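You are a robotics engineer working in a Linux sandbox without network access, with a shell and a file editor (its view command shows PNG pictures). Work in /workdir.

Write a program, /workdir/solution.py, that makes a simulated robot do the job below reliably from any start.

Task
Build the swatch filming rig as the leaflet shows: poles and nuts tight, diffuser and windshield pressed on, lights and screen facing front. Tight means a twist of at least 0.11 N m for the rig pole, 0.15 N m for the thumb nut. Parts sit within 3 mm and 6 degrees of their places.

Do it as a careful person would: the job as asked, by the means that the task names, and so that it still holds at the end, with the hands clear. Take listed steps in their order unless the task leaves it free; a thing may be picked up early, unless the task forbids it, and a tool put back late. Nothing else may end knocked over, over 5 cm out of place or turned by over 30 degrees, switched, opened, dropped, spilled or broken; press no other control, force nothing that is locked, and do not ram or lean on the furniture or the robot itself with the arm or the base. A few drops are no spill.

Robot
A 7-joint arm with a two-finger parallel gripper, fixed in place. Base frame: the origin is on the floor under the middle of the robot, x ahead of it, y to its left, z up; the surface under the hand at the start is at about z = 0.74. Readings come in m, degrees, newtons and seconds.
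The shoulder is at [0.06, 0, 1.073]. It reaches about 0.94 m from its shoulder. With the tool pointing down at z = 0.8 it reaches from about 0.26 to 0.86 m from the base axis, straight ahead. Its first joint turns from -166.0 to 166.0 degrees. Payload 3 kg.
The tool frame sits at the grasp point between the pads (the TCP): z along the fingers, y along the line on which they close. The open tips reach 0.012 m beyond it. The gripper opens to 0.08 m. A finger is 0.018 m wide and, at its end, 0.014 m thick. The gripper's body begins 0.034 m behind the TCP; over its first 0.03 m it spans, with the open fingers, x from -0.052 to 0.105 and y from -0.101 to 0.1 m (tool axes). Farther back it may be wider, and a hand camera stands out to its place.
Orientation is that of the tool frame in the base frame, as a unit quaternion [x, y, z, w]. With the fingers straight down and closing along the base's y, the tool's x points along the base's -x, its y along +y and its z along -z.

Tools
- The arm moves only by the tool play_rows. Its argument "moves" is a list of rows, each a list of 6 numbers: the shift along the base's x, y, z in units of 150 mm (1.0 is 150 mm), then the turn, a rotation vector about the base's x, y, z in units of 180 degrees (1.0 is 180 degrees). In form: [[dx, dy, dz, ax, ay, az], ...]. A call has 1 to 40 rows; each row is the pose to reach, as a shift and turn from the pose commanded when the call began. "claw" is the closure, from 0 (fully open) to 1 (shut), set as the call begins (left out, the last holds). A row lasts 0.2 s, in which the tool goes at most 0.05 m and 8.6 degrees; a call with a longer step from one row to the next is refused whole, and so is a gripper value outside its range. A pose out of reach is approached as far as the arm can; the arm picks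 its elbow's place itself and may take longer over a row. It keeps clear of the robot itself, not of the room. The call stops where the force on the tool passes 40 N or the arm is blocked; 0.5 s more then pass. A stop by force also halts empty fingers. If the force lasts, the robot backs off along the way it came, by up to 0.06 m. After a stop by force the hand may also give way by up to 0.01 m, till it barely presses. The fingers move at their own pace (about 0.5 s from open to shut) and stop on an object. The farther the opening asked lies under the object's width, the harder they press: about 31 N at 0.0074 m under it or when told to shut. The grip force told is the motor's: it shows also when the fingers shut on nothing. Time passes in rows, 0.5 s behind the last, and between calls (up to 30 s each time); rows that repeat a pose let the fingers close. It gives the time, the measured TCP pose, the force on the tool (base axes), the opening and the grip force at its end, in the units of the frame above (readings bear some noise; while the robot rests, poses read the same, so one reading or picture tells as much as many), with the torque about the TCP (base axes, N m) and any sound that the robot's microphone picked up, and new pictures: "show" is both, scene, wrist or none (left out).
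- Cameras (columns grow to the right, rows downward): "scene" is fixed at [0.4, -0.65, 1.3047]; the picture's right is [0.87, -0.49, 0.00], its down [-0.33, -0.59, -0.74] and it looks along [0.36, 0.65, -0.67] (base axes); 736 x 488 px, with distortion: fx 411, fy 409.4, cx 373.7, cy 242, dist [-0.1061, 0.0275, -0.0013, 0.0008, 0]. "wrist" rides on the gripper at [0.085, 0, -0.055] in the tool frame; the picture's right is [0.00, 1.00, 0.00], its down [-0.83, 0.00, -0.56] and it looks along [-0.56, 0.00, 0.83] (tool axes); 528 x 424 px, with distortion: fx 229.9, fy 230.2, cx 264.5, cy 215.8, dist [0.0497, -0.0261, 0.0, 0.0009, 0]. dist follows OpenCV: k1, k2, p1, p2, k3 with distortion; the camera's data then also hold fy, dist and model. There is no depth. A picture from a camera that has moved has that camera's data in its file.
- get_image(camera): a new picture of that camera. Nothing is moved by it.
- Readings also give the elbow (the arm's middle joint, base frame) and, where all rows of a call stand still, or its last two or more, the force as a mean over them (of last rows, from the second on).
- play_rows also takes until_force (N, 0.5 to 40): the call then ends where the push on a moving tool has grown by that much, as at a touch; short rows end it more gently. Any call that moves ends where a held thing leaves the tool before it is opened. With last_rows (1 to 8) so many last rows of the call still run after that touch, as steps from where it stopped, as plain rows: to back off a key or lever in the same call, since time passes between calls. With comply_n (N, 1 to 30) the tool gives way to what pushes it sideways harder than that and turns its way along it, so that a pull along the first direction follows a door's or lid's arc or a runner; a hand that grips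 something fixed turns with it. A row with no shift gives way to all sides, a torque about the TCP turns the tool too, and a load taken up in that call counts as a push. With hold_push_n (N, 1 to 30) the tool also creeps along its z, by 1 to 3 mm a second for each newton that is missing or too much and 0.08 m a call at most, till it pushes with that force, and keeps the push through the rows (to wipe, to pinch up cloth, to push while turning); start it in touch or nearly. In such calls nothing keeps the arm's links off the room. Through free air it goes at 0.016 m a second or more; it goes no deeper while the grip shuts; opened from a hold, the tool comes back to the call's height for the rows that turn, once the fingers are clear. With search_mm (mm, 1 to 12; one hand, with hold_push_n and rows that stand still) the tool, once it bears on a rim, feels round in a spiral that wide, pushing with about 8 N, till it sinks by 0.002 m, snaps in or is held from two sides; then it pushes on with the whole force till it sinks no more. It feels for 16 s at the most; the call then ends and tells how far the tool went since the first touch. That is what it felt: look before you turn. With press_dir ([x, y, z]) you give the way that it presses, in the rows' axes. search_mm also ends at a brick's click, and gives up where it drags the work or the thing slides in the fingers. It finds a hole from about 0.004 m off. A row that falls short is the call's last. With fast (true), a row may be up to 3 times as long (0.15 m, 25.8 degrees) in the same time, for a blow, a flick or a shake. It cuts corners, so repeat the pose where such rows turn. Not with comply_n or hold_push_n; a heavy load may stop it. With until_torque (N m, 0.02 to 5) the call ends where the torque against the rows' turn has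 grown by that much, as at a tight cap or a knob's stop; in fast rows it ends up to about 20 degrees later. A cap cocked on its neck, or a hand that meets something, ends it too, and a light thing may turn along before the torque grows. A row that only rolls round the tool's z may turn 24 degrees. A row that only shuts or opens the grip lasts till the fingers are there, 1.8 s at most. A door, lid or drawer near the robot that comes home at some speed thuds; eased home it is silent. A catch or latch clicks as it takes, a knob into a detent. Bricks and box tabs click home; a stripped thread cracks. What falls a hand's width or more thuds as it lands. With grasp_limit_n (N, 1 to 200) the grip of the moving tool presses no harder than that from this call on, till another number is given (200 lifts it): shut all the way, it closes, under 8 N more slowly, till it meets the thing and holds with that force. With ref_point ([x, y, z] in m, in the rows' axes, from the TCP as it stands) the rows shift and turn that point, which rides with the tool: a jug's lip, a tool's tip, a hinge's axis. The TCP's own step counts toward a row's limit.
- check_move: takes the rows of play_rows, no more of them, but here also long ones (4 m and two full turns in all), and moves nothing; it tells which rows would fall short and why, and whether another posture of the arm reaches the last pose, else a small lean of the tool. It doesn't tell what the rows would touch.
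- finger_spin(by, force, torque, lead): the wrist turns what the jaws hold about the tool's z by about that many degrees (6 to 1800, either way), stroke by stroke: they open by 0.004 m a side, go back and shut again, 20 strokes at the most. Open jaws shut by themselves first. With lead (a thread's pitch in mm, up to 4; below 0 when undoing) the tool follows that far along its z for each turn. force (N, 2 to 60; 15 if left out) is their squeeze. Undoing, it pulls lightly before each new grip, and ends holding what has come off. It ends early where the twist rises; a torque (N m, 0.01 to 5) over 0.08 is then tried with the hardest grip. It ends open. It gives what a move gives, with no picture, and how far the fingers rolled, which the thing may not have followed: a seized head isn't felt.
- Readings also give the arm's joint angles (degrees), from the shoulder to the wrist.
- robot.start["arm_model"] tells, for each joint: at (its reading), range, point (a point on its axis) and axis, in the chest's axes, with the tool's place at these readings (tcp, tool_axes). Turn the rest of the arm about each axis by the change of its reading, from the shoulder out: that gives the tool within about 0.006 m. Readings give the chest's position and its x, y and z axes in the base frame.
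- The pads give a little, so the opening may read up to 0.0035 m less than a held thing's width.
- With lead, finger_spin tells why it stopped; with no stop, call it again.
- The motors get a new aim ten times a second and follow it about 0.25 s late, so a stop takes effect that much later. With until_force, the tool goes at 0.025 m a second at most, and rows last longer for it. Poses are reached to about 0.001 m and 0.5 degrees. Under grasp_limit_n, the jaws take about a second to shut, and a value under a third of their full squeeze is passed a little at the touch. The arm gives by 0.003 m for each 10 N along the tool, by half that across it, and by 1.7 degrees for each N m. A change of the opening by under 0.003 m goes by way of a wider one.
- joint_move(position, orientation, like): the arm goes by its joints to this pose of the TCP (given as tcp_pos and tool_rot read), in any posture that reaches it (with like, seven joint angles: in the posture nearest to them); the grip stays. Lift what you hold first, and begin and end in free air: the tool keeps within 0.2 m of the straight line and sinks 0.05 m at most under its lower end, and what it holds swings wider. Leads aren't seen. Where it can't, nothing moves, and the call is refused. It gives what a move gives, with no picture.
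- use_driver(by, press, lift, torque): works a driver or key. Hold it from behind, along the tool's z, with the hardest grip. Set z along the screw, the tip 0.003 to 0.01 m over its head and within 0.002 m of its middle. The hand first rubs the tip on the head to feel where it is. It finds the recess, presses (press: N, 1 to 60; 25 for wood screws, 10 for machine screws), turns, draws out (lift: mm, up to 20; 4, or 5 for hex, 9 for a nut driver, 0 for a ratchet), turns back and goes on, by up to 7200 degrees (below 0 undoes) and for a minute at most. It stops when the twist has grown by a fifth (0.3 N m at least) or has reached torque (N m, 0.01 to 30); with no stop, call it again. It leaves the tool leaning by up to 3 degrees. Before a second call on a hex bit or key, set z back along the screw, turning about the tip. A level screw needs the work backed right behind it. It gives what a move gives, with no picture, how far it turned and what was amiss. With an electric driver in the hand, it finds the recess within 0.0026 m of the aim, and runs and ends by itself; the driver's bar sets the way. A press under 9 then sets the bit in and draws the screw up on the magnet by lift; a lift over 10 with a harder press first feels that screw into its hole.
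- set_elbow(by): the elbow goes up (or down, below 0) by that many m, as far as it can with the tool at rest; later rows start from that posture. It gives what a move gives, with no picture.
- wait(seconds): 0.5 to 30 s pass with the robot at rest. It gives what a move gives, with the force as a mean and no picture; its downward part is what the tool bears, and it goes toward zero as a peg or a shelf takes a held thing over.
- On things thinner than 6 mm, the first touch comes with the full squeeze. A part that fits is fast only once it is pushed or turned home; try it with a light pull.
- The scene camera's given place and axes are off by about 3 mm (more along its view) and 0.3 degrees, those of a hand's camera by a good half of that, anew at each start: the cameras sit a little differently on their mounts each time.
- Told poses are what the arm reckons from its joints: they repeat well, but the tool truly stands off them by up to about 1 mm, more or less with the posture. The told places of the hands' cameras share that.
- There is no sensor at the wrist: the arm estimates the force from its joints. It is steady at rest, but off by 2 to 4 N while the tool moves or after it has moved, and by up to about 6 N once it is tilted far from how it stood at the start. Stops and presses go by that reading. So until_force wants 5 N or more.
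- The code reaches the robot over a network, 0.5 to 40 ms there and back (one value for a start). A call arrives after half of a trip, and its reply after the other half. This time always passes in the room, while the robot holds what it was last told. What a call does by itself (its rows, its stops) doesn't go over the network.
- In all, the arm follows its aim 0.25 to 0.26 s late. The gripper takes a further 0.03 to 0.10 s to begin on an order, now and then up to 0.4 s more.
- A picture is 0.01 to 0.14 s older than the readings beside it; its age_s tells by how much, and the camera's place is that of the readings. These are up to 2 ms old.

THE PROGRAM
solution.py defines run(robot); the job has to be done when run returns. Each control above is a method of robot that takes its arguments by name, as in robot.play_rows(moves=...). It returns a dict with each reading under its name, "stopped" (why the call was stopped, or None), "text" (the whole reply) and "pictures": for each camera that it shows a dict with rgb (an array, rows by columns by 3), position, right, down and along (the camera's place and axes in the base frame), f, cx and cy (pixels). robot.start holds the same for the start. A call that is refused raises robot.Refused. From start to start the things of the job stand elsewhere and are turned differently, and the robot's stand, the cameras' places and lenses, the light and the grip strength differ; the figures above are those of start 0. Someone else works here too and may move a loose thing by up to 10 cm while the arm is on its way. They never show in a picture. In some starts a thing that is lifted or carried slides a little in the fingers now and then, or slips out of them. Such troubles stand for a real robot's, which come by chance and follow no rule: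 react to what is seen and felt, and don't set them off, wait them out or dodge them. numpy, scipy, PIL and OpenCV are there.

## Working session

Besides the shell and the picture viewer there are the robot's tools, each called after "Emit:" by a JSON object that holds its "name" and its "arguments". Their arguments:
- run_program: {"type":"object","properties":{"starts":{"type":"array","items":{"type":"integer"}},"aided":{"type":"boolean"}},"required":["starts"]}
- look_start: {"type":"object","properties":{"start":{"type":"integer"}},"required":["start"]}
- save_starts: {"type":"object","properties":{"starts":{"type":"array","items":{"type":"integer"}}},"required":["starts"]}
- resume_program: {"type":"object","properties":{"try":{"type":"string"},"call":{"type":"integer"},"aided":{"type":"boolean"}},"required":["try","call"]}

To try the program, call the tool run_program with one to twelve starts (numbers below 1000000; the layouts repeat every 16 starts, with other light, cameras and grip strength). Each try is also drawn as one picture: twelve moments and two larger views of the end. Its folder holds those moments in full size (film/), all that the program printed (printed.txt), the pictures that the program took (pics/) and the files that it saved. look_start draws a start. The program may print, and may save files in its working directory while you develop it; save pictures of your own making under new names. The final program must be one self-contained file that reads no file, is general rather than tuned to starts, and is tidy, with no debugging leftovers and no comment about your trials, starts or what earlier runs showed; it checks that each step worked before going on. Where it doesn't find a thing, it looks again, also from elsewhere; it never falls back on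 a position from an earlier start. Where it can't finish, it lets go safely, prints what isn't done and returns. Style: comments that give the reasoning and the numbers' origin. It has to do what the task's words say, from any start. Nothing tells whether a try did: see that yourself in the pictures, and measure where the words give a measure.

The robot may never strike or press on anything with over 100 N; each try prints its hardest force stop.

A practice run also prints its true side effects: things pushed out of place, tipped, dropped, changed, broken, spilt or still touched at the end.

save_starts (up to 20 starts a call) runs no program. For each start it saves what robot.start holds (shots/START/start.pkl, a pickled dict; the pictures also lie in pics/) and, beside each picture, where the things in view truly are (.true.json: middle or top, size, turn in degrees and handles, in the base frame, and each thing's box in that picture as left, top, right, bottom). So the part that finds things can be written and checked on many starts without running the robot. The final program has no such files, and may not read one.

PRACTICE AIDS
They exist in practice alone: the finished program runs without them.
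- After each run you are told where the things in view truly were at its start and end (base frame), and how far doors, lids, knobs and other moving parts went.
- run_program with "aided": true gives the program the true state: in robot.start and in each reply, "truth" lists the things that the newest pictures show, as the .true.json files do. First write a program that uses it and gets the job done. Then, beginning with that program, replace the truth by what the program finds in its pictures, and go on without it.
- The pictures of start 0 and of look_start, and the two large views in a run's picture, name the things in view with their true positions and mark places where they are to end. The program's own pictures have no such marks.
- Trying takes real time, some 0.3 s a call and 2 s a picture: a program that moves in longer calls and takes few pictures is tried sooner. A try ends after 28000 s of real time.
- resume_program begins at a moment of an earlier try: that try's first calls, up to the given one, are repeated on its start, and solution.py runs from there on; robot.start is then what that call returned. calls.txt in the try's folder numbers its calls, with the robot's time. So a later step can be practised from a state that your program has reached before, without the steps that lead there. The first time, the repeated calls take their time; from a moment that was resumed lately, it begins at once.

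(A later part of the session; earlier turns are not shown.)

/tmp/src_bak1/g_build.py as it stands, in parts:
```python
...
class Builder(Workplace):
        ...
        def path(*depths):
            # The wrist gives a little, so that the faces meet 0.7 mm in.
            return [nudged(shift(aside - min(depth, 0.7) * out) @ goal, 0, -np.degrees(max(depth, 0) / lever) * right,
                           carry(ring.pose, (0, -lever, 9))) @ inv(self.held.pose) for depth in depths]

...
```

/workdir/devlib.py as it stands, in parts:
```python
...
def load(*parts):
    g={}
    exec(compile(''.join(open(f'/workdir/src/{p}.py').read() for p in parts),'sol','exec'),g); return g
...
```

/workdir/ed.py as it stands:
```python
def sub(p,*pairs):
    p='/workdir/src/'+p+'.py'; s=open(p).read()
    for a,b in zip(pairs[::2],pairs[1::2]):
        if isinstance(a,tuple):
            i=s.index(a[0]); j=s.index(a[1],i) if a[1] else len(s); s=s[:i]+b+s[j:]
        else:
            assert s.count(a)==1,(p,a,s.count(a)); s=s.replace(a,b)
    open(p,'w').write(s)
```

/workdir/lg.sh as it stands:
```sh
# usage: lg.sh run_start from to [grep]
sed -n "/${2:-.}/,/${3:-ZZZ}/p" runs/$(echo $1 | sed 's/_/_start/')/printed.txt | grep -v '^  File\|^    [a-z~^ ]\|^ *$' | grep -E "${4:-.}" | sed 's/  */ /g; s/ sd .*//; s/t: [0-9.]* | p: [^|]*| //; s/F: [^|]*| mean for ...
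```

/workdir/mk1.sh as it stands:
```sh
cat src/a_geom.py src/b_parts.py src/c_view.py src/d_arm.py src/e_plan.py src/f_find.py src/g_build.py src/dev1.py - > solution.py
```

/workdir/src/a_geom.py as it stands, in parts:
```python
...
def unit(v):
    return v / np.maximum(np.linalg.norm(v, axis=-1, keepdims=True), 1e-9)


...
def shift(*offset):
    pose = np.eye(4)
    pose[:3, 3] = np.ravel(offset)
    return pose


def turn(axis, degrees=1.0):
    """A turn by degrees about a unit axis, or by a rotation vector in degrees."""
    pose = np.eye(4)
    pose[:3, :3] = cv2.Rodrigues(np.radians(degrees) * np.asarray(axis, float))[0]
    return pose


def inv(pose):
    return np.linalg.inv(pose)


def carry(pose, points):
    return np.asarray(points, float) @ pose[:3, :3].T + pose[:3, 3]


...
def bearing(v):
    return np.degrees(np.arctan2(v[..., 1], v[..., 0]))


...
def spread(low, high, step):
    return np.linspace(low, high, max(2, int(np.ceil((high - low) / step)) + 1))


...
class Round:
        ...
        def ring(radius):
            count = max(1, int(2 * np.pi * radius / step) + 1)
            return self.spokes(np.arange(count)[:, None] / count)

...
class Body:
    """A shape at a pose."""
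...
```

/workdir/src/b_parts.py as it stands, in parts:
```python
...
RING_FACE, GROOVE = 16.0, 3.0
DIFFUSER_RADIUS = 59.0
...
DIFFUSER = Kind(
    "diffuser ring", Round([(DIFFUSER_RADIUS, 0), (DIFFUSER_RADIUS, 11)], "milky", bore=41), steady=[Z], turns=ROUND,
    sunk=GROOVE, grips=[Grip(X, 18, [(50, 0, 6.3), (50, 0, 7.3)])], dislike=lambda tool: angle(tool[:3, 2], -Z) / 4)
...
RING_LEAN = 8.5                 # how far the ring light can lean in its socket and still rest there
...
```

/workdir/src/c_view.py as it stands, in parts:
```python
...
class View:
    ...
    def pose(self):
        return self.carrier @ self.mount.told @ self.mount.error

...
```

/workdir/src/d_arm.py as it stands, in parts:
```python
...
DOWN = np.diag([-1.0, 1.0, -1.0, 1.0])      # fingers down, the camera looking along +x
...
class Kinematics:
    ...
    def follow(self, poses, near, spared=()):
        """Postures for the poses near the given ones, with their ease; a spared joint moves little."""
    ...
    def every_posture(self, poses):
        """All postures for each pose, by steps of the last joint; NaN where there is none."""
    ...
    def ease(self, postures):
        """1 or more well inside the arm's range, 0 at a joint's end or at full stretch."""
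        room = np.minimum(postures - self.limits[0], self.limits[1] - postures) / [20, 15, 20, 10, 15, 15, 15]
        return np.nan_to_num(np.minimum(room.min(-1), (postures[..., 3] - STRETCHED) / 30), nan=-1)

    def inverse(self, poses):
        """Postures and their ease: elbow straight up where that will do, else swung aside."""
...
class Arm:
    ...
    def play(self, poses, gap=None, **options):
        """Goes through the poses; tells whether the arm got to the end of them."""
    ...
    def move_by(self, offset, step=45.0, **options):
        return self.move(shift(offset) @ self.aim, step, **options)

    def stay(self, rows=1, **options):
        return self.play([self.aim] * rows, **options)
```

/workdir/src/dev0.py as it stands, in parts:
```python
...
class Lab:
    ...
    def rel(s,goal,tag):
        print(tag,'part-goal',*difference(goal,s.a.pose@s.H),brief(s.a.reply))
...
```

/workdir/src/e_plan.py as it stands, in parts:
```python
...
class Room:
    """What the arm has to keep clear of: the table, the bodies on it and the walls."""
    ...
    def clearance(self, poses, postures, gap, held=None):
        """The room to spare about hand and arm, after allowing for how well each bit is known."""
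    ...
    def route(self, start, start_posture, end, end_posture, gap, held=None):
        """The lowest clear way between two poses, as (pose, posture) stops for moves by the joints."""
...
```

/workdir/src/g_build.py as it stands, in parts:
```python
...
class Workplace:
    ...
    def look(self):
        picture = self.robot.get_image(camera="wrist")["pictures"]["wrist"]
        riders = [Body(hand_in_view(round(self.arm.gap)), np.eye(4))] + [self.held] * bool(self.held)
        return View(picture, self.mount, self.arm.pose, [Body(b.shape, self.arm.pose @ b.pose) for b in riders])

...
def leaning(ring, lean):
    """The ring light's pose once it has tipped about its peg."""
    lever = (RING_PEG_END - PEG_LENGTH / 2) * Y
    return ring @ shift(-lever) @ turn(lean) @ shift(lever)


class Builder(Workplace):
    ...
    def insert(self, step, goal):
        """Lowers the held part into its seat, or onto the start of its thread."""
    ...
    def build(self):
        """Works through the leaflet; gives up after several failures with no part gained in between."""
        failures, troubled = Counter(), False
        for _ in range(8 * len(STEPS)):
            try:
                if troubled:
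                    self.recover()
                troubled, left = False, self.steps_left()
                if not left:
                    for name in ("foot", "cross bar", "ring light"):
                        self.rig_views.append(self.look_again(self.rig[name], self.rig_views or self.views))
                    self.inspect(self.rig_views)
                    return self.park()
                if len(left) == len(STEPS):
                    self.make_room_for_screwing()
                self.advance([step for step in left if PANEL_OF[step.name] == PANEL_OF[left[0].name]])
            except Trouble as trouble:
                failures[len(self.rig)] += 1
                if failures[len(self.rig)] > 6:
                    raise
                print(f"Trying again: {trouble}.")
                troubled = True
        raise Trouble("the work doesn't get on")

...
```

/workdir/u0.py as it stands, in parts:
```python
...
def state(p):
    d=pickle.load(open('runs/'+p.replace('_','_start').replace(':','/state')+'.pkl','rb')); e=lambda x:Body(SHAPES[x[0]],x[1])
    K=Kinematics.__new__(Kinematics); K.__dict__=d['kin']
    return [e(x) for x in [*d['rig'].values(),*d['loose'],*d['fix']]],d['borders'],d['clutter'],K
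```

```bash
cd /workdir; for s in 49 52 53 54 55 56 57 58 60 61 62 63; do echo == $s; sh lg.sh 028_$s "" "" "Trying|RECOVER|thud|limit|Error|DONE|label" 130 | sed 's/Trying again: //' | tr '\n' ' '; echo; done; grep -h "   peg" runs/028*/printed.txt | awk '{printf "%d ", ($6-$4+135)%90-45}'
```

```text
== 49
there is no clear way for the arm. RECOVER 513 there is no clear way for the arm. RECOVER 514 there is no clear way for the arm. RECOVER 515 there is no clear way for the arm. RECOVER 516 there is no clear way for the arm. RECOVER 517 
== 52
the rig pole slipped out of the grip. RECOVER 100 the rig pole slipped out of the grip. RECOVER 162  ! 520 joint_move F: [1.5, 2.7, -1.3] | gap: 0.0 | heard: thud, thud the ring light slipped out of the grip. RECOVER 520 DONE 761 23:29:01 
== 53
 ! 210 finger_spin mF: [0.1, -0.74, 0.44] | gap: 0.0 | heard: thud | fingers rolled: 210.0 | strokes: 2 | stopped: the grip shut o  spin 210 [ 0.33 -0.78 -0.9 ] [ 0. 0.44 -30.47] mF: [0.1, -0.74, 0.44] | gap: 0.0 | heard: thud | fingers rolled: 210.0 | strokes: the left nut didn't come tight (the grip shut on nothing). RECOVER 215 label 0.09 0.5313475 the hand can't get at the right nut or its place. RECOVER 276 the hand can't get at the right nut or its place. RECOVER 288 the hand can't get at the right nut or its place. RECOVER 299 the hand can't get at the right nut or its place. RECOVER 310 
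== 54
there is no clear way for the arm. RECOVER 586 there is no clear way for the arm. RECOVER 643 there is no clear way for the arm. RECOVER 644 there is no clear way for the arm. RECOVER 645 there is no clear way for the arm. RECOVER 646 
== 55
the arm fell short (None). RECOVER 236 there is no clear way for the arm. RECOVER 375 there is no clear way for the arm. RECOVER 376 there is no clear way for the arm. RECOVER 377 there is no clear way for the arm. RECOVER 378 
== 56
there is no clear way for the arm. RECOVER 478 there is no clear way for the arm. RECOVER 479 there is no clear way for the arm. RECOVER 480 there is no clear way for the arm. RECOVER 481 there is no clear way for the arm. RECOVER 482 
== 57
DONE 648 23:27:06 
== 58
the hand can't get at the diffuser or its place. RECOVER 487 the hand can't get at the diffuser or its place. RECOVER 501 the hand can't get at the diffuser or its place. RECOVER 512 the hand can't get at the diffuser or its place. RECOVER 521 the hand can't get at the diffuser or its place. RECOVER 530 
== 60
the thumb nut doesn't show as it was thought to stand. RECOVER 231 label 0.09 0.06553811 label 0.09 0.24817054 the hand can't get at the windshield or its place. RECOVER 413 the hand can't get at the windshield or its place. RECOVER 426 the hand can't get at the windshield or its place. RECOVER 438 the hand can't get at the windshield or its place. RECOVER 450 
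== 61
DONE 612 23:25:37 
== 62
the fill light stopped 12.3 mm short of its seat. RECOVER 386 the hand can't get at the microphone or its place. RECOVER 443 the hand can't get at the microphone or its place. RECOVER 455 there is no clear way for the arm. RECOVER 675 there is no clear way for the arm. RECOVER 676 
== 63
 ! 502 joint_move F: [-0.5, 4.4, -1.4] | gap: 0.0445 | heard: thud the diffuser has fallen off the ring light. RECOVER 512 the diffuser ring is nowhere to be seen. RECOVER 599 the hand can't get at the diffuser or its place. RECOVER 652 the hand can't get at the diffuser or its place. RECOVER 667 the hand can't get at the diffuser or its place. RECOVER 676 
1 4 -1 2 0 1 1 0 2 0 2 -6 -5 -3 -1 3 1 0 2 0 2 -1 5 -8 -6 
```

```bash
cd /workdir && sh lg.sh 028_56 "STEP diffuser" "RECOVER" "pick|!|down|held" 170; sh lg.sh 028_55 "STEP micro" "RECOVER 375" "pick|!|down|on rig" 170; sh lg.sh 028_55 "STEP left nut" "RECOVER 236" "pick|!|down|on rig|STEP" 190 | tail -5;  sh lg.sh 028_63 "STEP diffuser" "RECOVER" "pick|!|down|held" 170| head; tail -3 runs/028_start56/calls.txt; ls runs/028_start56/pics | tail -3; python3 - <<'E'
import sys; sys.path.insert(0,'/workdir')
from u0 import *
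for r,n in (('028_56',478),('028_55',375),('028_49',513),('028_54',643)):
    B,bo,cl,K=state(f'{r}:{n}'); d=pickle.load(open('runs/'+r.replace('_','_start')+f'/state{n}.pkl','rb')); T=d['aim']
    q,e=K.inverse(T); R=Room(K,B,bo,cl); print(r,T[:3,3].round(),T[:3,2].round(2),T[:3,0].round(2),q.round(),e,R.clearance(T[None],q,80))
E
```

```text
 pick diffuser ring 446 cost 2.7 tilt 0 gap 30 [-50. 0. 15.] [ 31. 43. -0. 106. 0. 31. -59.] None False
 look 462 held true-est [-0.28 1.13 0.41] tilt 0 est 0 gap 18.0
 look 468 held true-est [-0.16 0.62 1.49] tilt 90 est 90 gap 18.0
 look 470 held true-est [-1. 0.86 1.68] tilt 90 est 90 gap 18.0
 down 473 [23.31 2.31 1.53] [-0.12 1.93 -0.09] F: [2.1, -2.5, 3.9] | gap: 0.018 | row 7: FORCE
 look 474 held true-est [-0.58 0.95 1.68] tilt 88 est 88 gap 18.0
 down true-goal [ 1.03 25.08 0.85] -75.0 88 ('foot', ([ 0.2 , 1.28, -0.6 ]), -84.0, 0)
 pick microphone 342 cost 4.8 tilt 37 gap 33 [ 8. -0. 36.] [ 35. 42. -3. 108. 130. 11. 42.] None False
 down 367 [-0.04 -0.31 0.5 ] [-0.16 0.08 0.03] F: [-0.8, 1.1, 2.6] | gap: 0.0197 | row 14: FORCE r
 down true-goal [ 0.38 0.01 -0.93] 78.0 0 ('foot', ([ 1.21, -0.04, -0.83]), 81.0, 0)
 down 369 [ 0.06 -0.19 0.45] [ 0.04 -0.22 -0.09] F: [0.3, -0.1, 1.5] | gap: 0.0197 | row 4: FORCE
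 down true-goal [ 0.38 0.01 -0.93] 78.0 0 ('foot', ([ 1.21, -0.04, -0.83]), 81.0, 0)
 down 206 [ 0.16 -0.21 5.82] [-0.24 0.07 0.22] F: [-0.8, -1.2, 0.4] | gap: 0.0251 | row 5: FORCE
 down true-goal [1.06 0.21 5.72] 172.0 0 ('foot', ([ 0.71, 0.68, -0.79]), 81.0, 0)
 on rig 221 left nut [0.69] 3
STEP right nut 221 701.2 23:06:58
 pick thumb nut 221 cost 5.6 tilt 30 gap 38 [ 0. -2. 19.] [ 20. 40. 3. 113. 61. 29. 57.] None [620. 20. 740.]
 pick diffuser ring 468 cost 7.6 tilt 15 gap 30 [-43. -26. 18.] [ 73. 79. 1. 38. 13. 53. -54.] None False
 look 483 held true-est [-1.1 1.03 -0.09] tilt 0 est 0 gap 17.6
 look 486 held true-est [-0.93 1.27 1.17] tilt 90 est 90 gap 17.6
 look 488 held true-est [-0.95 0.77 1.11] tilt 90 est 90 gap 17.6
 look 491 held true-est [-0.74 0.95 1.24] tilt 89 est 90 gap 17.6
 look 493 held true-est [-0.68 0.45 1.49] tilt 89 est 90 gap 17.6
 down 496 [21.98 -7.75 1.85] [0.69 1.91 0.16] F: [0.1, 2.7, 0.5] | gap: 0.0176 | row 7: FORCE
 look 497 held true-est [-0.94 0.1 0.89] tilt 87 est 88 gap 17.6
 down true-goal [ 0.71 23.87 0.88] 79.0 87 ('foot', ([ 0.13, 0.73, -0.58]), -108.0, 0)
 ! 502 joint_move F: [-0.5, 4.4, -1.4] | gap: 0.0445 | heard: thud
480 1215.4 s play_rows
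481 1217.4 s play_rows
482 1219.0 s play_rows
513_wrist.png
517_wrist.json
517_wrist.png
028_56 [615. -86. 981.] [ 0.98  0.1  -0.17] [ 0.19 -0.24  0.95] [[-77.   8.  63. 144. 155.  47.  21.]] [0.5] [25.]
028_55 [387. 301. 945.] [ 0.51  0.61 -0.6 ] [-0.38 -0.47 -0.8 ] [[ -14.  -19.   63.  155.  149.   24. -139.]] [0.71] [25.]
028_49 [ 597. -131.  981.] [ 0.98  0.02 -0.17] [ 0.17 -0.26  0.95] [[-37.   3.  18. 146. 155.  50.  27.]] [0.6] [25.]
028_54 [619. -54. 945.] [ 0.98  0.08 -0.17] [-0.08  1.    0.02] [[-73.  20.  62. 144. 162.  49. -97.]] [0.11] [25.]
```

```bash
cd /workdir && cat > w8.py <<'E'
from u0 import *
for r,n in (('028_56',478),('028_55',375),('028_49',513),('028_54',643),('028_62',675)):
    B,bo,cl,K=state(f'{r}:{n}'); d=pickle.load(open('runs/'+r.replace('_','_start')+f'/state{n}.pkl','rb')); T=d['aim']
    q=K.inverse(T)[0]; q=K.follow(T,q)[0][0]; R=Room(K,B,bo,cl); print(r,q.round())
    for lv in (40,120,200):
        inward=unit((K.shoulder-T[:3,3])*(X+Y)); qq,e=K.follow(np.array([shift(lv*Z+b*inward)@T for b in (0,60,-50)]),q); print('  ',lv,qq[0].round(),e)
print(K.limits)
E
python3 w8.py; sh lg.sh 028_55 "STEP right nut 221" "RECOVER" "" | tail -5; sed -n 233,237p runs/028_start55/calls.txt;  sed -n 497,503p runs/028_start63/calls.txt
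```

```text
028_56 [-77.   8.  63. 144. 155.  47.  21.]
   40 [-79.  -5.  67. 144. 154.  46.  36.] [0.69 0.65 0.64]
   120 [-74. -24.  61. 144. 146.  44.  59.] [1.19 1.27 1.11]
   200 [-66. -30.  52. 140. 135.  39.  74.] [1.91 2.08 1.83]
028_55 [ -14.  -19.   63.  155.  148.   24. -139.]
   40 [  -3.  -24.   53.  156.  138.   21. -126.] [1.73 0.68 1.5 ]
   120 [  16.  -31.   35.  156.  112.   13. -100.] [1.78 0.6  2.73]
   200 [ 26. -39.  23. 158.  73.  13. -65.] [1.59 0.51 2.5 ]
028_49 [-37.   3.  18. 146. 155.  50.  27.]
   40 [-36.  -3.  19. 146. 153.  45.  32.] [0.71 0.74 0.71]
   120 [-36. -13.  19. 143. 148.  36.  44.] [1.09 1.2  1.06]
   200 [-33. -20.  18. 138. 138.  27.  57.] [1.74 1.92 1.67]
028_54 [-73.  20.  62. 144. 162.  49. -97.]
   40 [-79.   9.  70. 144. 162.  46. -87.] [0.11 0.02 0.06]
   120 [-76. -21.  68. 144. 157.  44. -54.] [0.49 0.56 0.28]
   200 [-64. -27.  55. 141. 147.  36. -40.] [1.16 1.34 1.03]
028_62 [ -16.  -15.    0.  164. -157.   51.  -12.]
   40 [ -16.  -22.   -0.  163. -155.   43.  -16.] [0.58 0.12 0.53]
   120 [ -19.  -32.   -0.  158. -150.   29.  -24.] [0.94 0.68 0.86]
   200 [ -25.  -38.    2.  151. -141.   16.  -35.] [1.51 1.51 1.42]
[[-164.  -99. -164.    6. -164.  -33. -209.]
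 [ 164.   99.  164.  174.  164.  179.  119.]]
 fit NUT 1 2 [ 0.34 -0.65 0.1 0. 0. -0. ]
 confirm 231 *nut=67 micro=48
 fit NUT 1 3 [ 0.1 -0.1 0.2 0. 0. -0. ]
Trying again: the arm fell short (None).
RECOVER 236
233 723.3 s play_rows
234 723.3 s get_image
235 724.3 s play_rows
236 724.3 s get_image
237 725.2 s play_rows
497 1265.3 s get_image
498 1269.3 s play_rows
499 1270.6 s play_rows
500 1272.8 s play_rows
501 1273.6 s play_rows
502 1275.1 s joint_move
503 1277.8 s joint_move
```

```bash
cd /workdir && cat > w8.py <<'E'
from u0 import *
for r,n in (('028_56',478),('028_55',375),('028_49',513),('028_54',643),('028_62',675)):
    B,bo,cl,K=state(f'{r}:{n}'); d=pickle.load(open('runs/'+r.replace('_','_start')+f'/state{n}.pkl','rb')); T=d['aim']
    q=K.inverse(T)[0]; q=K.follow(T,q)[0][0]; R=Room(K,B,bo,cl); print(r,q.round())
    p=T[:3,3]*(X+Y)+1120*Z
    for roll in (-180,90):
        E=shift(p)@turn(Z,bearing(p-K.shoulder)-roll)@DOWN; qe=K.inverse(E)[0][0]
        st=R.route(T,q,E,qe,80); print('  ',qe.round(),st and len(st))
    P=K.every_posture(T[None])[0]; P=P[K.ease(P)>0]; print(P[::max(1,len(P)//4)].round())
E
python3 w8.py; cat runs/028_start56/pics/513_wrist.json | head -c 600
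```

```text
028_56 [-77.   8.  63. 144. 155.  47.  21.]
   [  -9.    1.    0.  110.   -0.   69. -180.] 2
   [ -9.   1.   0. 111.   0.  69.  90.] 2
[[-100.   53.   83.  139.  163.   31.  -28.]
 [ -98.   36.   82.  141.  158.   36.   -7.]
 [ -89.   15.   75.  143.  155.   44.   14.]
 [  55.    9.  -67.  145.  156.   53.   35.]
 [  74.   33.  -83.  147.  160.   62.   56.]]
028_55 [ -14.  -19.   63.  155.  148.   24. -139.]
   [  43.  -20.   -0.  133.   -0.   67. -180.] 1
   [ 43. -20.   0. 133.   0.  67.  90.] 1
[[  45.   -9.   -1.  152.  162.   17. -167.]
 [ -23.  -29.   74.  157.  144.   30. -125.]
 [ 152.   77.  -89.  164.  142.   59.  -83.]
 [ -70.   73.   85.  159. -140.   39.   70.]
 [ 112.  -39.  -86.  154. -154.   20.  112.]]
028_49 [-37.   3.  18. 146. 155.  50.  27.]
   [ -14.   -1.    0.  112.    0.   69. -180.] 2
   [-14.  -1.   0. 112.  -0.  69.  90.] 2
[[-107.   53.   83.  141.  163.   31.  -28.]
 [-105.   36.   83.  142.  157.   37.   -7.]
 [ -99.   15.   79.  145.  155.   45.   14.]
 [  58.    9.  -75.  147.  156.   54.   35.]
 [  71.   33.  -85.  149.  160.   63.   56.]]
028_54 [-73.  20.  62. 144. 162.  49. -97.]
   [  -5.    1.    0.  111.   -0.   69. -180.] 2
   [ -5.   1.   0. 111.   0.  69.  90.] 2
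[[ -91.   46.   76.  141.  163.   41. -125.]
 [ -86.   33.   72.  142.  162.   45. -111.]
 [ -73.   20.   62.  144.  162.   49.  -97.]
 [ -25.    9.   16.  145.  163.   54.  -83.]]
028_62 [ -16.  -15.    0.  164. -157.   51.  -12.]
   [ -21.  -18.   -0.  131.   -0.   67. -180.] 2
   [-21. -18.   0. 131.   0.  67.  90.] 2
[[  45.  -37.  -70.  167. -162.   63.  -42.]
 [  16.  -18.  -34.  165. -158.   55.  -21.]
 [ -55.  -19.   43.  163. -157.   46.    0.]
 [ -79.  -35.   72.  161. -159.   39.   21.]
 [ -85.  -52.   83.  159. -164.   34.   42.]]
{"position": [0.5489, -0.1172, 1.0587], "right": [0.1118, -0.9605, -0.2549], "down": [-0.5837, 0.1441, -0.7991], "along": [0.8042, 0.2381, -0.5445], "f": 229.9, "cx": 264.5, "cy": 215.8, "fy": 230.2, "dist": [0.0497, -0.0261, 0.0, 0.0009, 0], "model": "radial", "age_s": 0.02}
```

```bash
cd /workdir && python3 - <<'E'
from ed import sub
sub('dev1','aim=s.arm.aim,','aim=s.arm.aim,joints=s.arm.joints,','c.update(n=s.robot.n,','c.update(n=s.robot.n,joints=s.arm.joints,')
E
cat > x_dif2.py <<'E'
RESUME='/workdir/runs/028_start63/state468.pkl'
def HOOK(b):
    arm=b.arm; f=open('/workdir/runs/028_start63/shots.pkl','rb')
    while True:
        c=pickle.load(f)
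        if c['n']==497: break
    for body,(n,p) in zip(b.rig.values(),c['bodies']): body.pose=p
    b.loose=[p for p in b.loose if p.shape is not DIFFUSER]; b.held=Body(DIFFUSER,c['held'][1]); b.width=18; arm.aim=arm.pose; b.robot.n=497
    R0=ring=b.rig['ring light'].pose; R=R0[:3,:3]
    def tell(tag):
        F=np.array(arm.reply.get('mean force',arm.reply['wrist_force']))@R
        b.look(); T={t['name']:t for t in b.robot.truth}
        r,d=[carry(inv(R0),1000*np.array(T[n]['centre'])) for n in('ring light','diffuser ring')]
        t=np.degrees(np.arcsin((9.5-r[2])/98.5)); rel=carry(inv(leaning(R0,-t*X))@R0,d)-[r[0]*1.43,0,21.5]
        print('X',tag,b.robot.n,'F',F.round(1),'ring',r.round(1),T['ring light']['tilt'],T['ring light']['yaw'],'dif',rel.round(1),T['diffuser ring']['tilt'],arm.joints.round())
    tell('down'); before=arm.pose@b.held.pose; print('X tool in ring',(inv(R0)@arm.pose)[:3].round(2).tolist())
    lower_edge = leaning(ring, -(RING_LEAN + 1.5) * X) @ shift(0, -DIFFUSER_RADIUS, RING_FACE + 0.5)
    hold = shift(DIFFUSER_RADIUS * Y) @ turn(Z, bearing((inv(ring) @ before)[:3, 0])) @ inv(b.held.pose)
    def tool(height, tilt): return lower_edge @ shift(height * Y) @ turn(X, tilt) @ hold
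    height = (inv(lower_edge) @ arm.pose @ inv(hold))[1, 3]; print('X h',height)
    print('X',arm.play([tool(height + 0.3, tilt) for tilt in spread(0, 8, 0.5)[::-1]])); tell('flat')
    b.held = None
    arm.stay(3, gap=30); tell('open')
    for k in range(3): arm.move_by(10 * ring[:3, 2], 4); tell('away')
    raise KeyboardInterrupt
E
sh mk1.sh < x_dif2.py
```

```text
(no output)
```

Emit:
{"name": "resume_program", "arguments": {"try": "028_start63", "call": 497, "aided": true}}

```text
start 63: the program ran to its end; ended at 1274 s after 11 calls; force stops 0; side effects: none; picture: runs/029_start63/film.png
truly, at the start (base frame, m): rig foot middle [0.431, 0.356, 0.756], turned -107.0 degrees; cross bar middle [0.548, 0.472, 0.748], turned -44.0 degrees; ring light middle [0.389, 0.623, 0.749], turned -45.0 degrees; microphone middle [0.557, 0.191, 0.774], turned 176.0 degrees; fill light middle [0.664, 0.289, 0.781], turned -45.0 degrees; colour filter middle [0.661, 0.469, 0.769], turned -56.0 degrees; shutter remote middle [0.799, 0.268, 0.765], turned 105.0 degrees; battery pack middle [0.793, 0.066, 0.757], turned 163.0 degrees; phone middle [0.845, 0.341, 0.819], turned -68.0 degrees; rig pole middle [0.292, 0.544, 0.789], turned -22.0 degrees; rig pole middle [0.214, 0.479, 0.789], turned -39.0 degrees; thumb nut middle [0.573, 0.299, 0.747], turned -172.0 degrees; thumb nut middle [0.501, 0.227, 0.747], turned -79.0 degrees; diffuser ring middle [0.318, 0.824, 0.745], turned 97.0 degrees; foam windshield middle [0.752, 0.246, 0.757], turned -65.0 degrees; parts block middle [0.645, 0.31, 0.749], turned -45.0 degrees
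truly, at the end (base frame, m): rig foot middle [0.43, 0.355, 0.756], turned -108.0 degrees; cross bar middle [0.459, 0.346, 0.847], turned 71.0 degrees; ring light middle [0.458, 0.346, 0.948], turned -109.0 degrees; microphone middle [0.478, 0.403, 0.877], turned -103.0 degrees; fill light middle [0.439, 0.289, 0.878], turned -108.0 degrees; colour filter middle [0.43, 0.292, 0.901], turned 72.0 degrees; shutter remote middle [0.799, 0.268, 0.765], turned 105.0 degrees; battery pack middle [0.449, 0.348, 0.769], turned -108.0 degrees; phone middle [0.845, 0.341, 0.819], turned -68.0 degrees; rig pole middle [0.43, 0.255, 0.814], turned 7.0 degrees; rig pole middle [0.488, 0.436, 0.814], turned 33.0 degrees; thumb nut middle [0.488, 0.436, 0.863], turned -57.0 degrees; diffuser ring middle [0.444, 0.351, 0.99], turned 72.0 degrees; foam windshield middle [0.478, 0.403, 0.905], turned -8.0 degrees; parts block middle [0.645, 0.31, 0.749], turned -45.0 degrees; filter holder middle [0.661, 0.469, 0.749], turned -56.0 degrees
```

```bash
cd /workdir; ls; wc src/*.py; grep '^X' runs/029_start63/printed.txt | cut -c1-200
```

```text
crop.py
devlib.py
ed.py
last.sh
lf.py
lf2.py
lg.sh
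mk0.sh
mk1.sh
mont.py
o1.txt
o2.txt
p2.sh
p6.sh
pics
r3.sh
runs
sh.py
shots
solution.py
src
start0
t1.py
t2.py
t3.py
t4.py
t5.py
t6.py
t7.py
t8.py
t9.py
tab.py
u0.py
u1.py
u2.py
u3.py
u4.py
u5.py
u6.py
u7.py
u8.py
v1.py
v2.py
v3.py
v4.py
v5.py
w1.py
w2.py
w3.py
w4.py
w5.py
w6.py
w7.py
w8.py
worlds.pkl
worlds2.pkl
x_dif.py
x_dif2.py
   333   1889  14646 src/a_geom.py
   149   1386   9579 src/b_parts.py
    42    127   2049 src/base0.py
   227   1493  12282 src/c_view.py
   204   1250  10510 src/d_arm.py
    43    169   3277 src/dev0.py
   103    391   6660 src/dev1.py
   293   2249  17621 src/e_plan.py
   246   1775  13860 src/f_find.py
   674   3661  33365 src/g_build.py
  2314  14390 123849 total
X down 498 F [-2.4  0.4  0.6] ring [  0.2 -42.1  -7. ] 81 -109.0 dif [ 0.  -2.1  7.8] 87 [ 60.  -2.  -1. 147. -91.  68. -36.]
X tool in ring [[0.0, 1.0, -0.01, 50.02], [0.95, -0.01, -0.3, 3.49], [-0.3, -0.01, -0.95, 18.11]]
X h 0.22400444858854485
X True
X flat 500 F [-0.6 -0.9  2.2] ring [  0.5 -42.1  -9.2] 79 -109.0 dif [-0.5 -1.   1.7] 79 [ 58.  -4.  -3. 146. -87.  60. -42.]
X open 502 F [-0.5 -0.7  1.3] ring [  0.  -42.1  11. ] 91 -109.0 dif [-0.2 -0.7  2.2] 90 [ 58.  -4.  -3. 146. -87.  60. -42.]
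X away 504 F [-0.9 -1.2 -0.4] ring [  0.3 -42.1   8.8] 90 -109.0 dif [-0.3 -0.3  3.2] 90 [ 58.  -4.  -2. 146. -86.  61. -42.]
X away 506 F [-1.9 -1.1  1.1] ring [  0.3 -42.1   8.8] 90 -109.0 dif [-0.3 -0.3  3.2] 90 [ 59.  -5.  -2. 147. -85.  62. -42.]
X away 508 F [-2.7 -0.7  1.3] ring [  0.3 -42.1   8.8] 90 -109.0 dif [-0.3 -0.3  3.2] 90 [ 60.  -5.  -1. 147. -84.  63. -42.]
```

```bash
cd /workdir; cat src/g_build.py | head -420
```

```text
# ----------------------------------------------------------------------------- looking about

HIGH = 1060.0       # at this height the fingers pass over the leaflet, the tallest thing on the table


class Workplace:
    """What is known of the things on the table, and how the arm gets about and looks at them."""

    def __init__(self, robot):
        self.robot, self.arm, self.kinematics = robot, Arm(robot), Kinematics(robot.start)
        self.mount = Mount(robot.start["pictures"]["wrist"], self.arm.pose)
        self.rig, self.loose, self.fixtures = {}, [], []
        self.borders, self.clutter = [], np.zeros((0, 3))
        self.held, self.width = None, 0
        self.views, self.stations = [], []

    @property
    def foot(self):
        return self.rig["foot"]

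    def bodies(self, *without):
        return [body for body in [*self.rig.values(), *self.loose, *self.fixtures] if body not in without]

    def room(self, *without):
        return Room(self.kinematics, self.bodies(*without), self.borders, self.clutter)

    def check(self, arrived=True):
        if self.held and self.arm.gap < max(self.width - 6, 1.2):
            raise Trouble(f"the {self.held.shape.name} slipped out of the grip")
        if not arrived:
            raise Trouble(f"the arm fell short ({self.arm.reply['stopped']})")

    def move(self, pose, step=30.0, **options):
        self.check(self.arm.move(pose, step, **options))

    def swing(self, pose, posture, halvings=3):
        """Goes by the joints. A long move, or one that the arm won't make, is made in halves."""
        arm = self.arm
        if np.abs(posture - arm.joints).max() < 130:
            arrived = arm.swing(pose, posture)
            self.check(arrived or (halvings and not arm.reply["stopped"]))
            if arrived:
                return
            halvings -= 1
        middle = (arm.joints + posture) / 2
        self.swing(self.kinematics.forward(middle[None])[0][0], middle, halvings)
        self.swing(pose, posture, halvings)

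    def travel(self, pose, posture, *shunned):
        arm, room = self.arm, Room(self.kinematics, [*self.bodies(), *shunned], self.borders, self.clutter)
        posture = self.kinematics.follow(pose, posture)[0][0]
        stops = room.route(arm.pose, arm.joints, pose, posture, round(arm.gap), self.held)
        if stops is None:
            raise Trouble("there is no clear way for the arm")
        for stop in stops:
            self.swing(*stop)

    def look(self):
        picture = self.robot.get_image(camera="wrist")["pictures"]["wrist"]
        riders = [Body(hand_in_view(round(self.arm.gap)), np.eye(4))] + [self.held] * bool(self.held)
        return View(picture, self.mount, self.arm.pose, [Body(b.shape, self.arm.pose @ b.pose) for b in riders])

    def look_again(self, body, views, **options):
        """One more picture of a body, from another side."""
        target = thinned(body.points, body.shape.radius / 2)
        stop = self.room().viewpoint(target, views, round(self.arm.gap), self.bodies(body), **options)
        if stop:
            self.travel(*stop)
        return self.look()

    def look_round(self, spot, height=HIGH):
        """Four pictures a quarter turn apart, from as nearly over a spot as reach and room allow."""
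        shoulder, room, views = self.kinematics.shoulder, self.room(), []
        spot = spot * (X + Y) + height * Z
        handy = shoulder + 450 * unit((self.foot.middle - shoulder) * (X + Y) if self.rig else X)
        places = [spot + part * (handy - spot) * (X + Y) + up * Z for part in spread(0, 1, 0.1) for up in range(0, 200, 30)]
        places.sort(key=lambda place: norm(place - spot))
        rolls = self.kinematics.limits[:, 6].mean() + np.array([-135, -45, 45, 135])
        for roll in rolls[::1 if self.arm.joints[6] < rolls.mean() else -1]:
            poses = np.array([shift(place) @ turn(Z, bearing(place - shoulder) - roll) @ DOWN for place in places])
            postures, ease = self.kinematics.inverse(poses)
            usable = (ease > 0.6) & (room.clearance(poses, postures, round(self.arm.gap), self.held) >= AMPLE)
            if usable.any():
                self.travel(poses[usable.argmax()], postures[usable.argmax()])
                views.append(self.look())
        return views

    def look_further(self):
        station = self.stations.pop(0)
        self.views += self.look_round(station, max(station[2], HIGH))

    def sight(self, kind, others, enough=1.0):
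        """Finds a thing (with any holder), looking from further stations until it shows well enough."""
        while True:
            rating, found = Search(self.views, (400, 0), 900, self.borders).find(kind, others)
            # With few pictures a look-alike is easily taken for it.
            if rating > min(enough, SURE if self.stations and len(self.views) < 12 else SEEN):
                return found
            if not self.stations:
                raise Trouble(f"the {kind.name} is nowhere to be seen")
            self.look_further()

    def find_part(self, kind):
        holders = [body for body in self.fixtures if any(body.shape is rest.holder for rest in kind.rests)]
        part, *holder = self.sight(kind, self.bodies(*holders))
        self.loose.append(part)
        if holder:
            self.fixtures = [body for body in self.fixtures if body not in holders] + holder
        return part

    def find_missing(self):
        """Finds the parts still wanted, the showy ones first, so that they aren't taken for the pale ones."""
        known = Counter(body.shape for body in self.bodies() + [self.held] * bool(self.held))
        wanted = Counter(step.kind for step in STEPS) - known
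        return [self.find_part(kind) for kind in (RING_LIGHT, BAR, PHONE, FILL_LIGHT, FILTER, NUT, WINDSHIELD, MICROPHONE,
                                                  REMOTE, BATTERY, POLE, DIFFUSER) for _ in range(wanted[kind])]

    def examine(self, part):
        """Looks closely at a part that may have fallen, and finds it anew in those pictures."""
        for _ in range(3):
            close = [self.look()]
            for _ in range(2):
                close.append(self.look_again(part, close))
            self.views += close[1:]
            self.loose.remove(part)
            part, before = self.find_part(part.shape), part
            if norm(part.middle - before.middle) < 25:
                break
        if part.shape.telltale is not None:
            part.pose = right_way_up(part, close[1:])

    def stations_along_table(self):
        right, back = turn(Z, bearing(self.fixtures[0].pose[:3, 0]))[:3, :2].T
        return [self.fixtures[0].pose[:3, 3] + x * right - y * back
                for x, y in ((-280, 200), (230, 150), (480, 230), (0, 380), (0, 80), (350, 420), (-300, 420), (450, 0))]

    def survey(self):
        """Finds the foot, the leaflet, the table's edges and the parts, and calibrates the camera."""
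        scene = self.robot.start["pictures"]["scene"]
        self.arm.move_by(max(HIGH - self.arm.pose[2, 3], 0) * Z, gap=FULL_GAP)
        self.views = [View(scene, Mount(scene, np.eye(4)), np.eye(4))]
        # Until the walls are known, the hand only goes over its own start and over the foot, which lies ahead.
        self.stations, self.borders = [self.arm.pose[:3, 3] + up * Z for up in (0, 100, 200)], [(-X, -150)]
        self.look_further()
        # Before calibration the pictures agree poorly, but nothing else is as large and dark as the foot.
        self.rig["foot"], = self.sight(FOOT, [], enough=0.3)
        over_foot = self.look_round(self.foot.middle)
        self.views = self.views[1:] + over_foot
        self.rig["foot"], = self.sight(FOOT, [], enough=0.3)
        calibrate([self.foot], over_foot)

        self.stations.insert(0, self.arm.pose[:3, 3] + 150 * Z)
        picture, = self.sight(LEAFLET_PICTURE, self.bodies())
        leaflet = Body(LEAFLET, picture.pose)
        fit([picture, leaflet], self.views, (2, 2, 1, 0, 0, 1.5), self.bodies())
        self.fixtures, self.borders = [leaflet], table_borders(self.views, leaflet, self.foot)
        self.stations = self.stations_along_table()
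        for _ in range(3):
            self.look_further()
        self.find_missing()
        self.clutter = other_things(self.views, self.bodies(), self.borders)

        # Pictures from two heights tell the camera's place from its tilt; close ones also tell the foot's front.
        self.views = self.look_round(self.foot.middle, 900)
        before = self.foot.middle
        self.find_rig()
        calibrate([self.foot], self.views + over_foot * bool(norm(self.foot.middle - before) < 6))

    def still_there(self, bodies):
        """Whether the newest pictures show some bodies about where they were; if so, they are set right."""
        first, others = Body(bodies[0].shape, bodies[0].pose), self.bodies(bodies[0])
        views = [view for view in best_views(first, self.views, others, 4) if self.in_plain_view(bodies[0], view, 520)]
        if views:
            if settle([first], views, others) < SEEN:
                return False
            change = first.pose @ inv(bodies[0].pose)
            for body in bodies:
                body.pose = change @ body.pose
        return True

    def in_plain_view(self, body, view, reach):
        return norm(view.eye - body.middle) < reach and view.sees(body.points[:30], self.bodies(body)).mean() > 0.6

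    def find_rig(self):
        if not self.still_there(list(self.rig.values())):
            self.move_rig(self.sight(FOOT, self.bodies(*self.rig.values()))[0].pose)

    def move_rig(self, pose):
        """Takes the foot to have this pose, and all that is on it to have gone along."""
        change = pose @ inv(self.foot.pose)
        for body in self.rig.values():
            body.pose = change @ body.pose

    def take_stock(self, near):
        """Checks where the things about a spot are, and finds any that are missing."""
        self.views, self.stations = [], [near, *self.stations_along_table()]
        self.look_further()
        self.find_rig()
        self.loose = [part for part in self.loose if self.still_there([part])]
        for part in self.find_missing():
            self.examine(part)

    def confirm(self, body, view):
        """Checks that a body shows where it is expected."""
        shifts = np.mgrid[-4:5:2, -4:5:2, :1].reshape(3, -1).T
        if self.in_plain_view(body, view, 400):
            # The phone's outline doesn't tell its screen from its back.
            ratings = [rate(Body(body.shape, body.pose @ turn(Z, by)), [view], self.bodies(body), shifts).max()
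                       for by in (0, 180)[:1 + (body.shape is PHONE)]]
            if ratings[0] < max(GONE, ratings[-1] / 1.3):
                raise Trouble(f"the {body.shape.name} doesn't show as it was thought to stand")

    def lean_on_rig(self, name, views):
        """How a part leans on the rig, as a turn about its own axes. One that doesn't show there is given up."""
        part = self.rig[name]
        leans = [0 * Z] + [RING_LEAN * axis for axis in (X, -X, Z, -Z) if part.shape is RING_LIGHT]
        group = [body for body in self.rig.values() if body is part or body.shape is DIFFUSER and leans[1:]]
        others = self.bodies(*group)

        def rating(lean, shown):
            bodies = [Body(body.shape, leaning(part.pose, lean) @ inv(part.pose) @ body.pose) for body in group]
            fit(bodies, shown, (1.5,) * 6, others)
            return rate(bodies[0], shown, others + bodies)[0]

        shown = best_views(part, [view for view in views if norm(view.eye - part.middle) < 450], others, 3)
        for looks in range(3):
            ratings = [rating(lean, shown) for lean in leans]
            self.note("on", (name, ratings, len(shown)))
            if max(ratings) > GONE:
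                return leans[np.argmax(ratings)]
            views.append(self.look_again(part, views))
            shown = views[-looks - 1:]
        self.rig = {name: body for name, body in self.rig.items() if body not in group}
        raise Trouble(f"the {name} isn't in its place")


# ----------------------------------------------------------------------------- the work

# Distances and directions by which a part is tried beside its measured place; the fits have 0.5 mm of play.
PECKS = [(0, 0)] + [(0.9, by) for by in (0, 180, 60, 240, 120, 300)] + [
    (1.8, by + back) for by in (0, 30, 150, 60, 120, 90) for back in (0, 180)]


def leaning(ring, lean):
    """The ring light's pose once it has tipped about its peg."""
    lever = (RING_PEG_END - PEG_LENGTH / 2) * Y
    return ring @ shift(-lever) @ turn(lean) @ shift(lever)


class Builder(Workplace):
    def __init__(self, robot):
        super().__init__(robot)
        self.seats, self.rig_views, self.hand_views, self.laid_aside = {"foot": np.eye(4)}, [], [], []

    def approach(self, part, plan):
        """Brings the open fingers to a part, measuring it anew at each stage."""
        arm = self.arm

        def tool(back=0.0, up=0.0):
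            return shift(up * Z) @ part.pose @ plan.tool @ shift(-back * Z)

        def measure(view):
            self.confirm(part, view)
            views.append(view)
            turnable = yaw_sector(part.shape, part.pose[2, :3]) > 90
            fit([part], views, (3, 3, 0.4, 0, 0, 4 * turnable), self.bodies())

        views, foreseen = [], self.look()
        foreseen.carrier, foreseen.covers = tool(BACK_OFF), [Body(hand_in_view(round(arm.gap)), tool(BACK_OFF))]
        measure(self.look_again(part, [foreseen]))
        arm.stay(gap=plan.gap)
        self.travel(tool(BACK_OFF, 50), plan.posture)
        measure(self.look())
        self.move(tool(BACK_OFF), 17)
        measure(self.look())
        arm.move(tool(), 4, until_force=8)
        try:
            self.check(norm(difference(arm.pose, tool())[0]) < 2.5)
            measure(self.look())
        except Trouble:
            self.back_off()
            raise
        arm.move(tool())

    def back_off(self):
        """Draws the fingers back and lifts them; returns the pictures from on the way."""
        self.arm.move(self.arm.aim @ shift(-BACK_OFF * Z), 13)
        views = [self.look()]
        self.arm.move_by(50 * Z)
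        return views + [self.look()]

    def let_go(self):
        self.held = None
        self.arm.stay(gap=opening(self.width))
        return self.back_off()

    def shove(self, body, plan):
        arm = self.arm
        self.approach(body, plan)
        start = arm.pose
        # The heavy foot judders, which stops the arm; fingers that rise as they go don't add to its weight.
        rise = 12 * (body.shape is FOOT) * Z
        for _ in range(4):
            if arm.move(shift(plan.way + rise) @ start, 1.5, until_force=30):
                break
        body.pose = shift(difference(start, arm.pose)[0] * (X + Y) - 7 * unit(plan.way)) @ body.pose
        arm.move_by(-5 * unit(plan.way))
        self.back_off()
        self.rig_views = []
        self.take_stock(body.middle)

    def pick(self, part, plan):
        arm, self.width = self.arm, plan.gap - 2 * SLACK
        self.approach(part, plan)
        for _ in range(3):
            # A stop by force halts the fingers too.
            if arm.stay(2, gap=0, grasp_limit_n=60):
                break
        if not max(plan.width - 4.5, 1.2) < arm.gap < max(plan.width, self.width) + 3:
            gap = arm.gap
            self.let_go()
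            raise Trouble(f"the fingers shut to {gap:.1f} mm on the {part.shape.name}")
        # The pads centre and align the part; it keeps only its errors within their plane.
        error = inv(arm.pose) @ part.pose @ plan.tool
        self.held = Body(part.shape, shift(error[:3, 3] * (X + Z)) @ turn(rotvec(error) * Y) @ inv(plan.grasp))
        self.width = max(plan.width, arm.gap)
        self.loose.remove(part)
        self.hand_views, arm.snapped = [self.look()], False
        self.move(shift(35 * Z) @ arm.aim, 9)
        if part.shape is MICROPHONE:
            self.measure_held([self.look()])

    def measure_held(self, views):
        """Finds how the held part sits in the hand; returns whether it has slid."""
        held, earlier = self.held, self.hand_views
        downs = [-view.carrier[2, :3] for view in (earlier[0], views[0])]
        slide = slide_in_hand(held, earlier[0].from_hand(), [view.from_hand() for view in views],
                              downs[:1 + (angle(*downs) > 20)])
        self.hand_views = earlier + views if slide is None else views
        if slide is not None:
            held.pose = slide @ held.pose
        if held.shape is MICROPHONE:
            upper = Body(Shape(*MICROPHONE.solids[1:]), held.pose)
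            views = [view.from_hand() for view in self.hand_views]
            fit([upper], views, (1, 0.5, 1, 0.2, 1, 0.2))
            held.pose = held.pose @ turn(Z, peg_turn(upper, views))
            self.note("peg", Body(MICROPHONE, self.arm.pose @ held.pose))
        return slide is not None

    def aim_at(self, goal):
        """Of the turns in which the held part fits its goal, the handiest: its cost, pose and the arm's posture."""
        goals = goal @ self.held.shape.alike
        # It may sit 1 mm deeper in the hand than planned, and is then let go that much higher.
        costs, postures = self.room().costs(shift(Z) @ goals @ inv(self.held.pose), opening(self.width))
        return costs.min(), goals[costs.argmin()], postures[costs.argmin()]

    def bring(self, goal, out, height):
        """Carries the held part to a height off its goal; returns the goal as turned, and the last pictures."""
        for _ in range(3):
            cost, goal, posture = self.aim_at(goal)
            if np.isinf(cost):
                raise Trouble(f"the {self.held.shape.name} can't be placed as it is held")
            self.travel(shift((height + 35) * out) @ goal @ inv(self.held.pose), posture)
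            views = [self.look()]
            self.arm.move_by(-35 * out, 5, until_force=8)
            self.check()
            views.append(self.look())
            if not self.measure_held(views):
                return goal, views
            self.arm.move_by(35 * out, 9)
        raise Trouble(f"the {self.held.shape.name} keeps sliding in the fingers")

    def measure_rig(self):
        """Brings the whole rig into line with the pictures taken since it was last touched."""
        self.move_rig(shift(*self.foot.pose[:2, 3], TABLE) @ turn(Z, bearing(self.foot.pose[:3, 0])))
        fit(list(self.rig.values()), self.rig_views, (3, 3, 0.4, 0, 0, 2), self.bodies())

    def goal_of(self, step):
        # The diffuser is brought before the ring light, clear of the groove.
        return self.foot.pose @ step.seat @ shift(8 * (step.kind is DIFFUSER) * Z)

    def put_on(self, step):
        """Takes the held part to its seat on the rig, fastens it and checks that it stays there."""
        out = -self.foot.pose[:3, 1] if step.kind is DIFFUSER else Z
        goal, views = self.bring(self.goal_of(step), out, step.entry + 12)
        seat = inv(self.foot.pose) @ goal
        self.confirm(self.foot, views[0])
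        self.rig_views += views
        self.measure_rig()
        guides = [self.rig[name] for name in step.guides]
        fit(guides, self.rig_views, (0.5, 0.5, 0.1, 0, 0, 0.5), self.bodies(), widths=(1.5, 1.2, 1))
        goal = guides[0].pose @ inv(self.seats[step.guides[0]]) @ seat
        if step.kind is DIFFUSER:
            self.hang_diffuser(goal)
            return self.press_diffuser()
        try:
            self.insert(step, goal)
        except Trouble:
            self.arm.move_by((step.entry + 15) * Z, 4)
            raise
        if step.torque:
            self.screw(step)
        self.rig_views = self.let_go()
        self.rig[step.name], self.seats[step.name] = Body(step.kind, goal), seat
        self.rig_views.append(self.look_again(self.rig[step.name], self.rig_views))
        if step.torque:
            foot = Body(FOOT, self.foot.pose)
            settle([foot], self.rig_views, self.bodies(self.foot))
            self.move_rig(foot.pose)
        self.measure_rig()
        self.note("left", goal)
        self.lean_on_rig(step.name, self.rig_views)

    def insert(self, step, goal):
        """Lowers the held part into its seat, or onto the start of its thread."""
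        arm, seated = self.arm, goal @ inv(self.held.pose)

        def lower(force):
```

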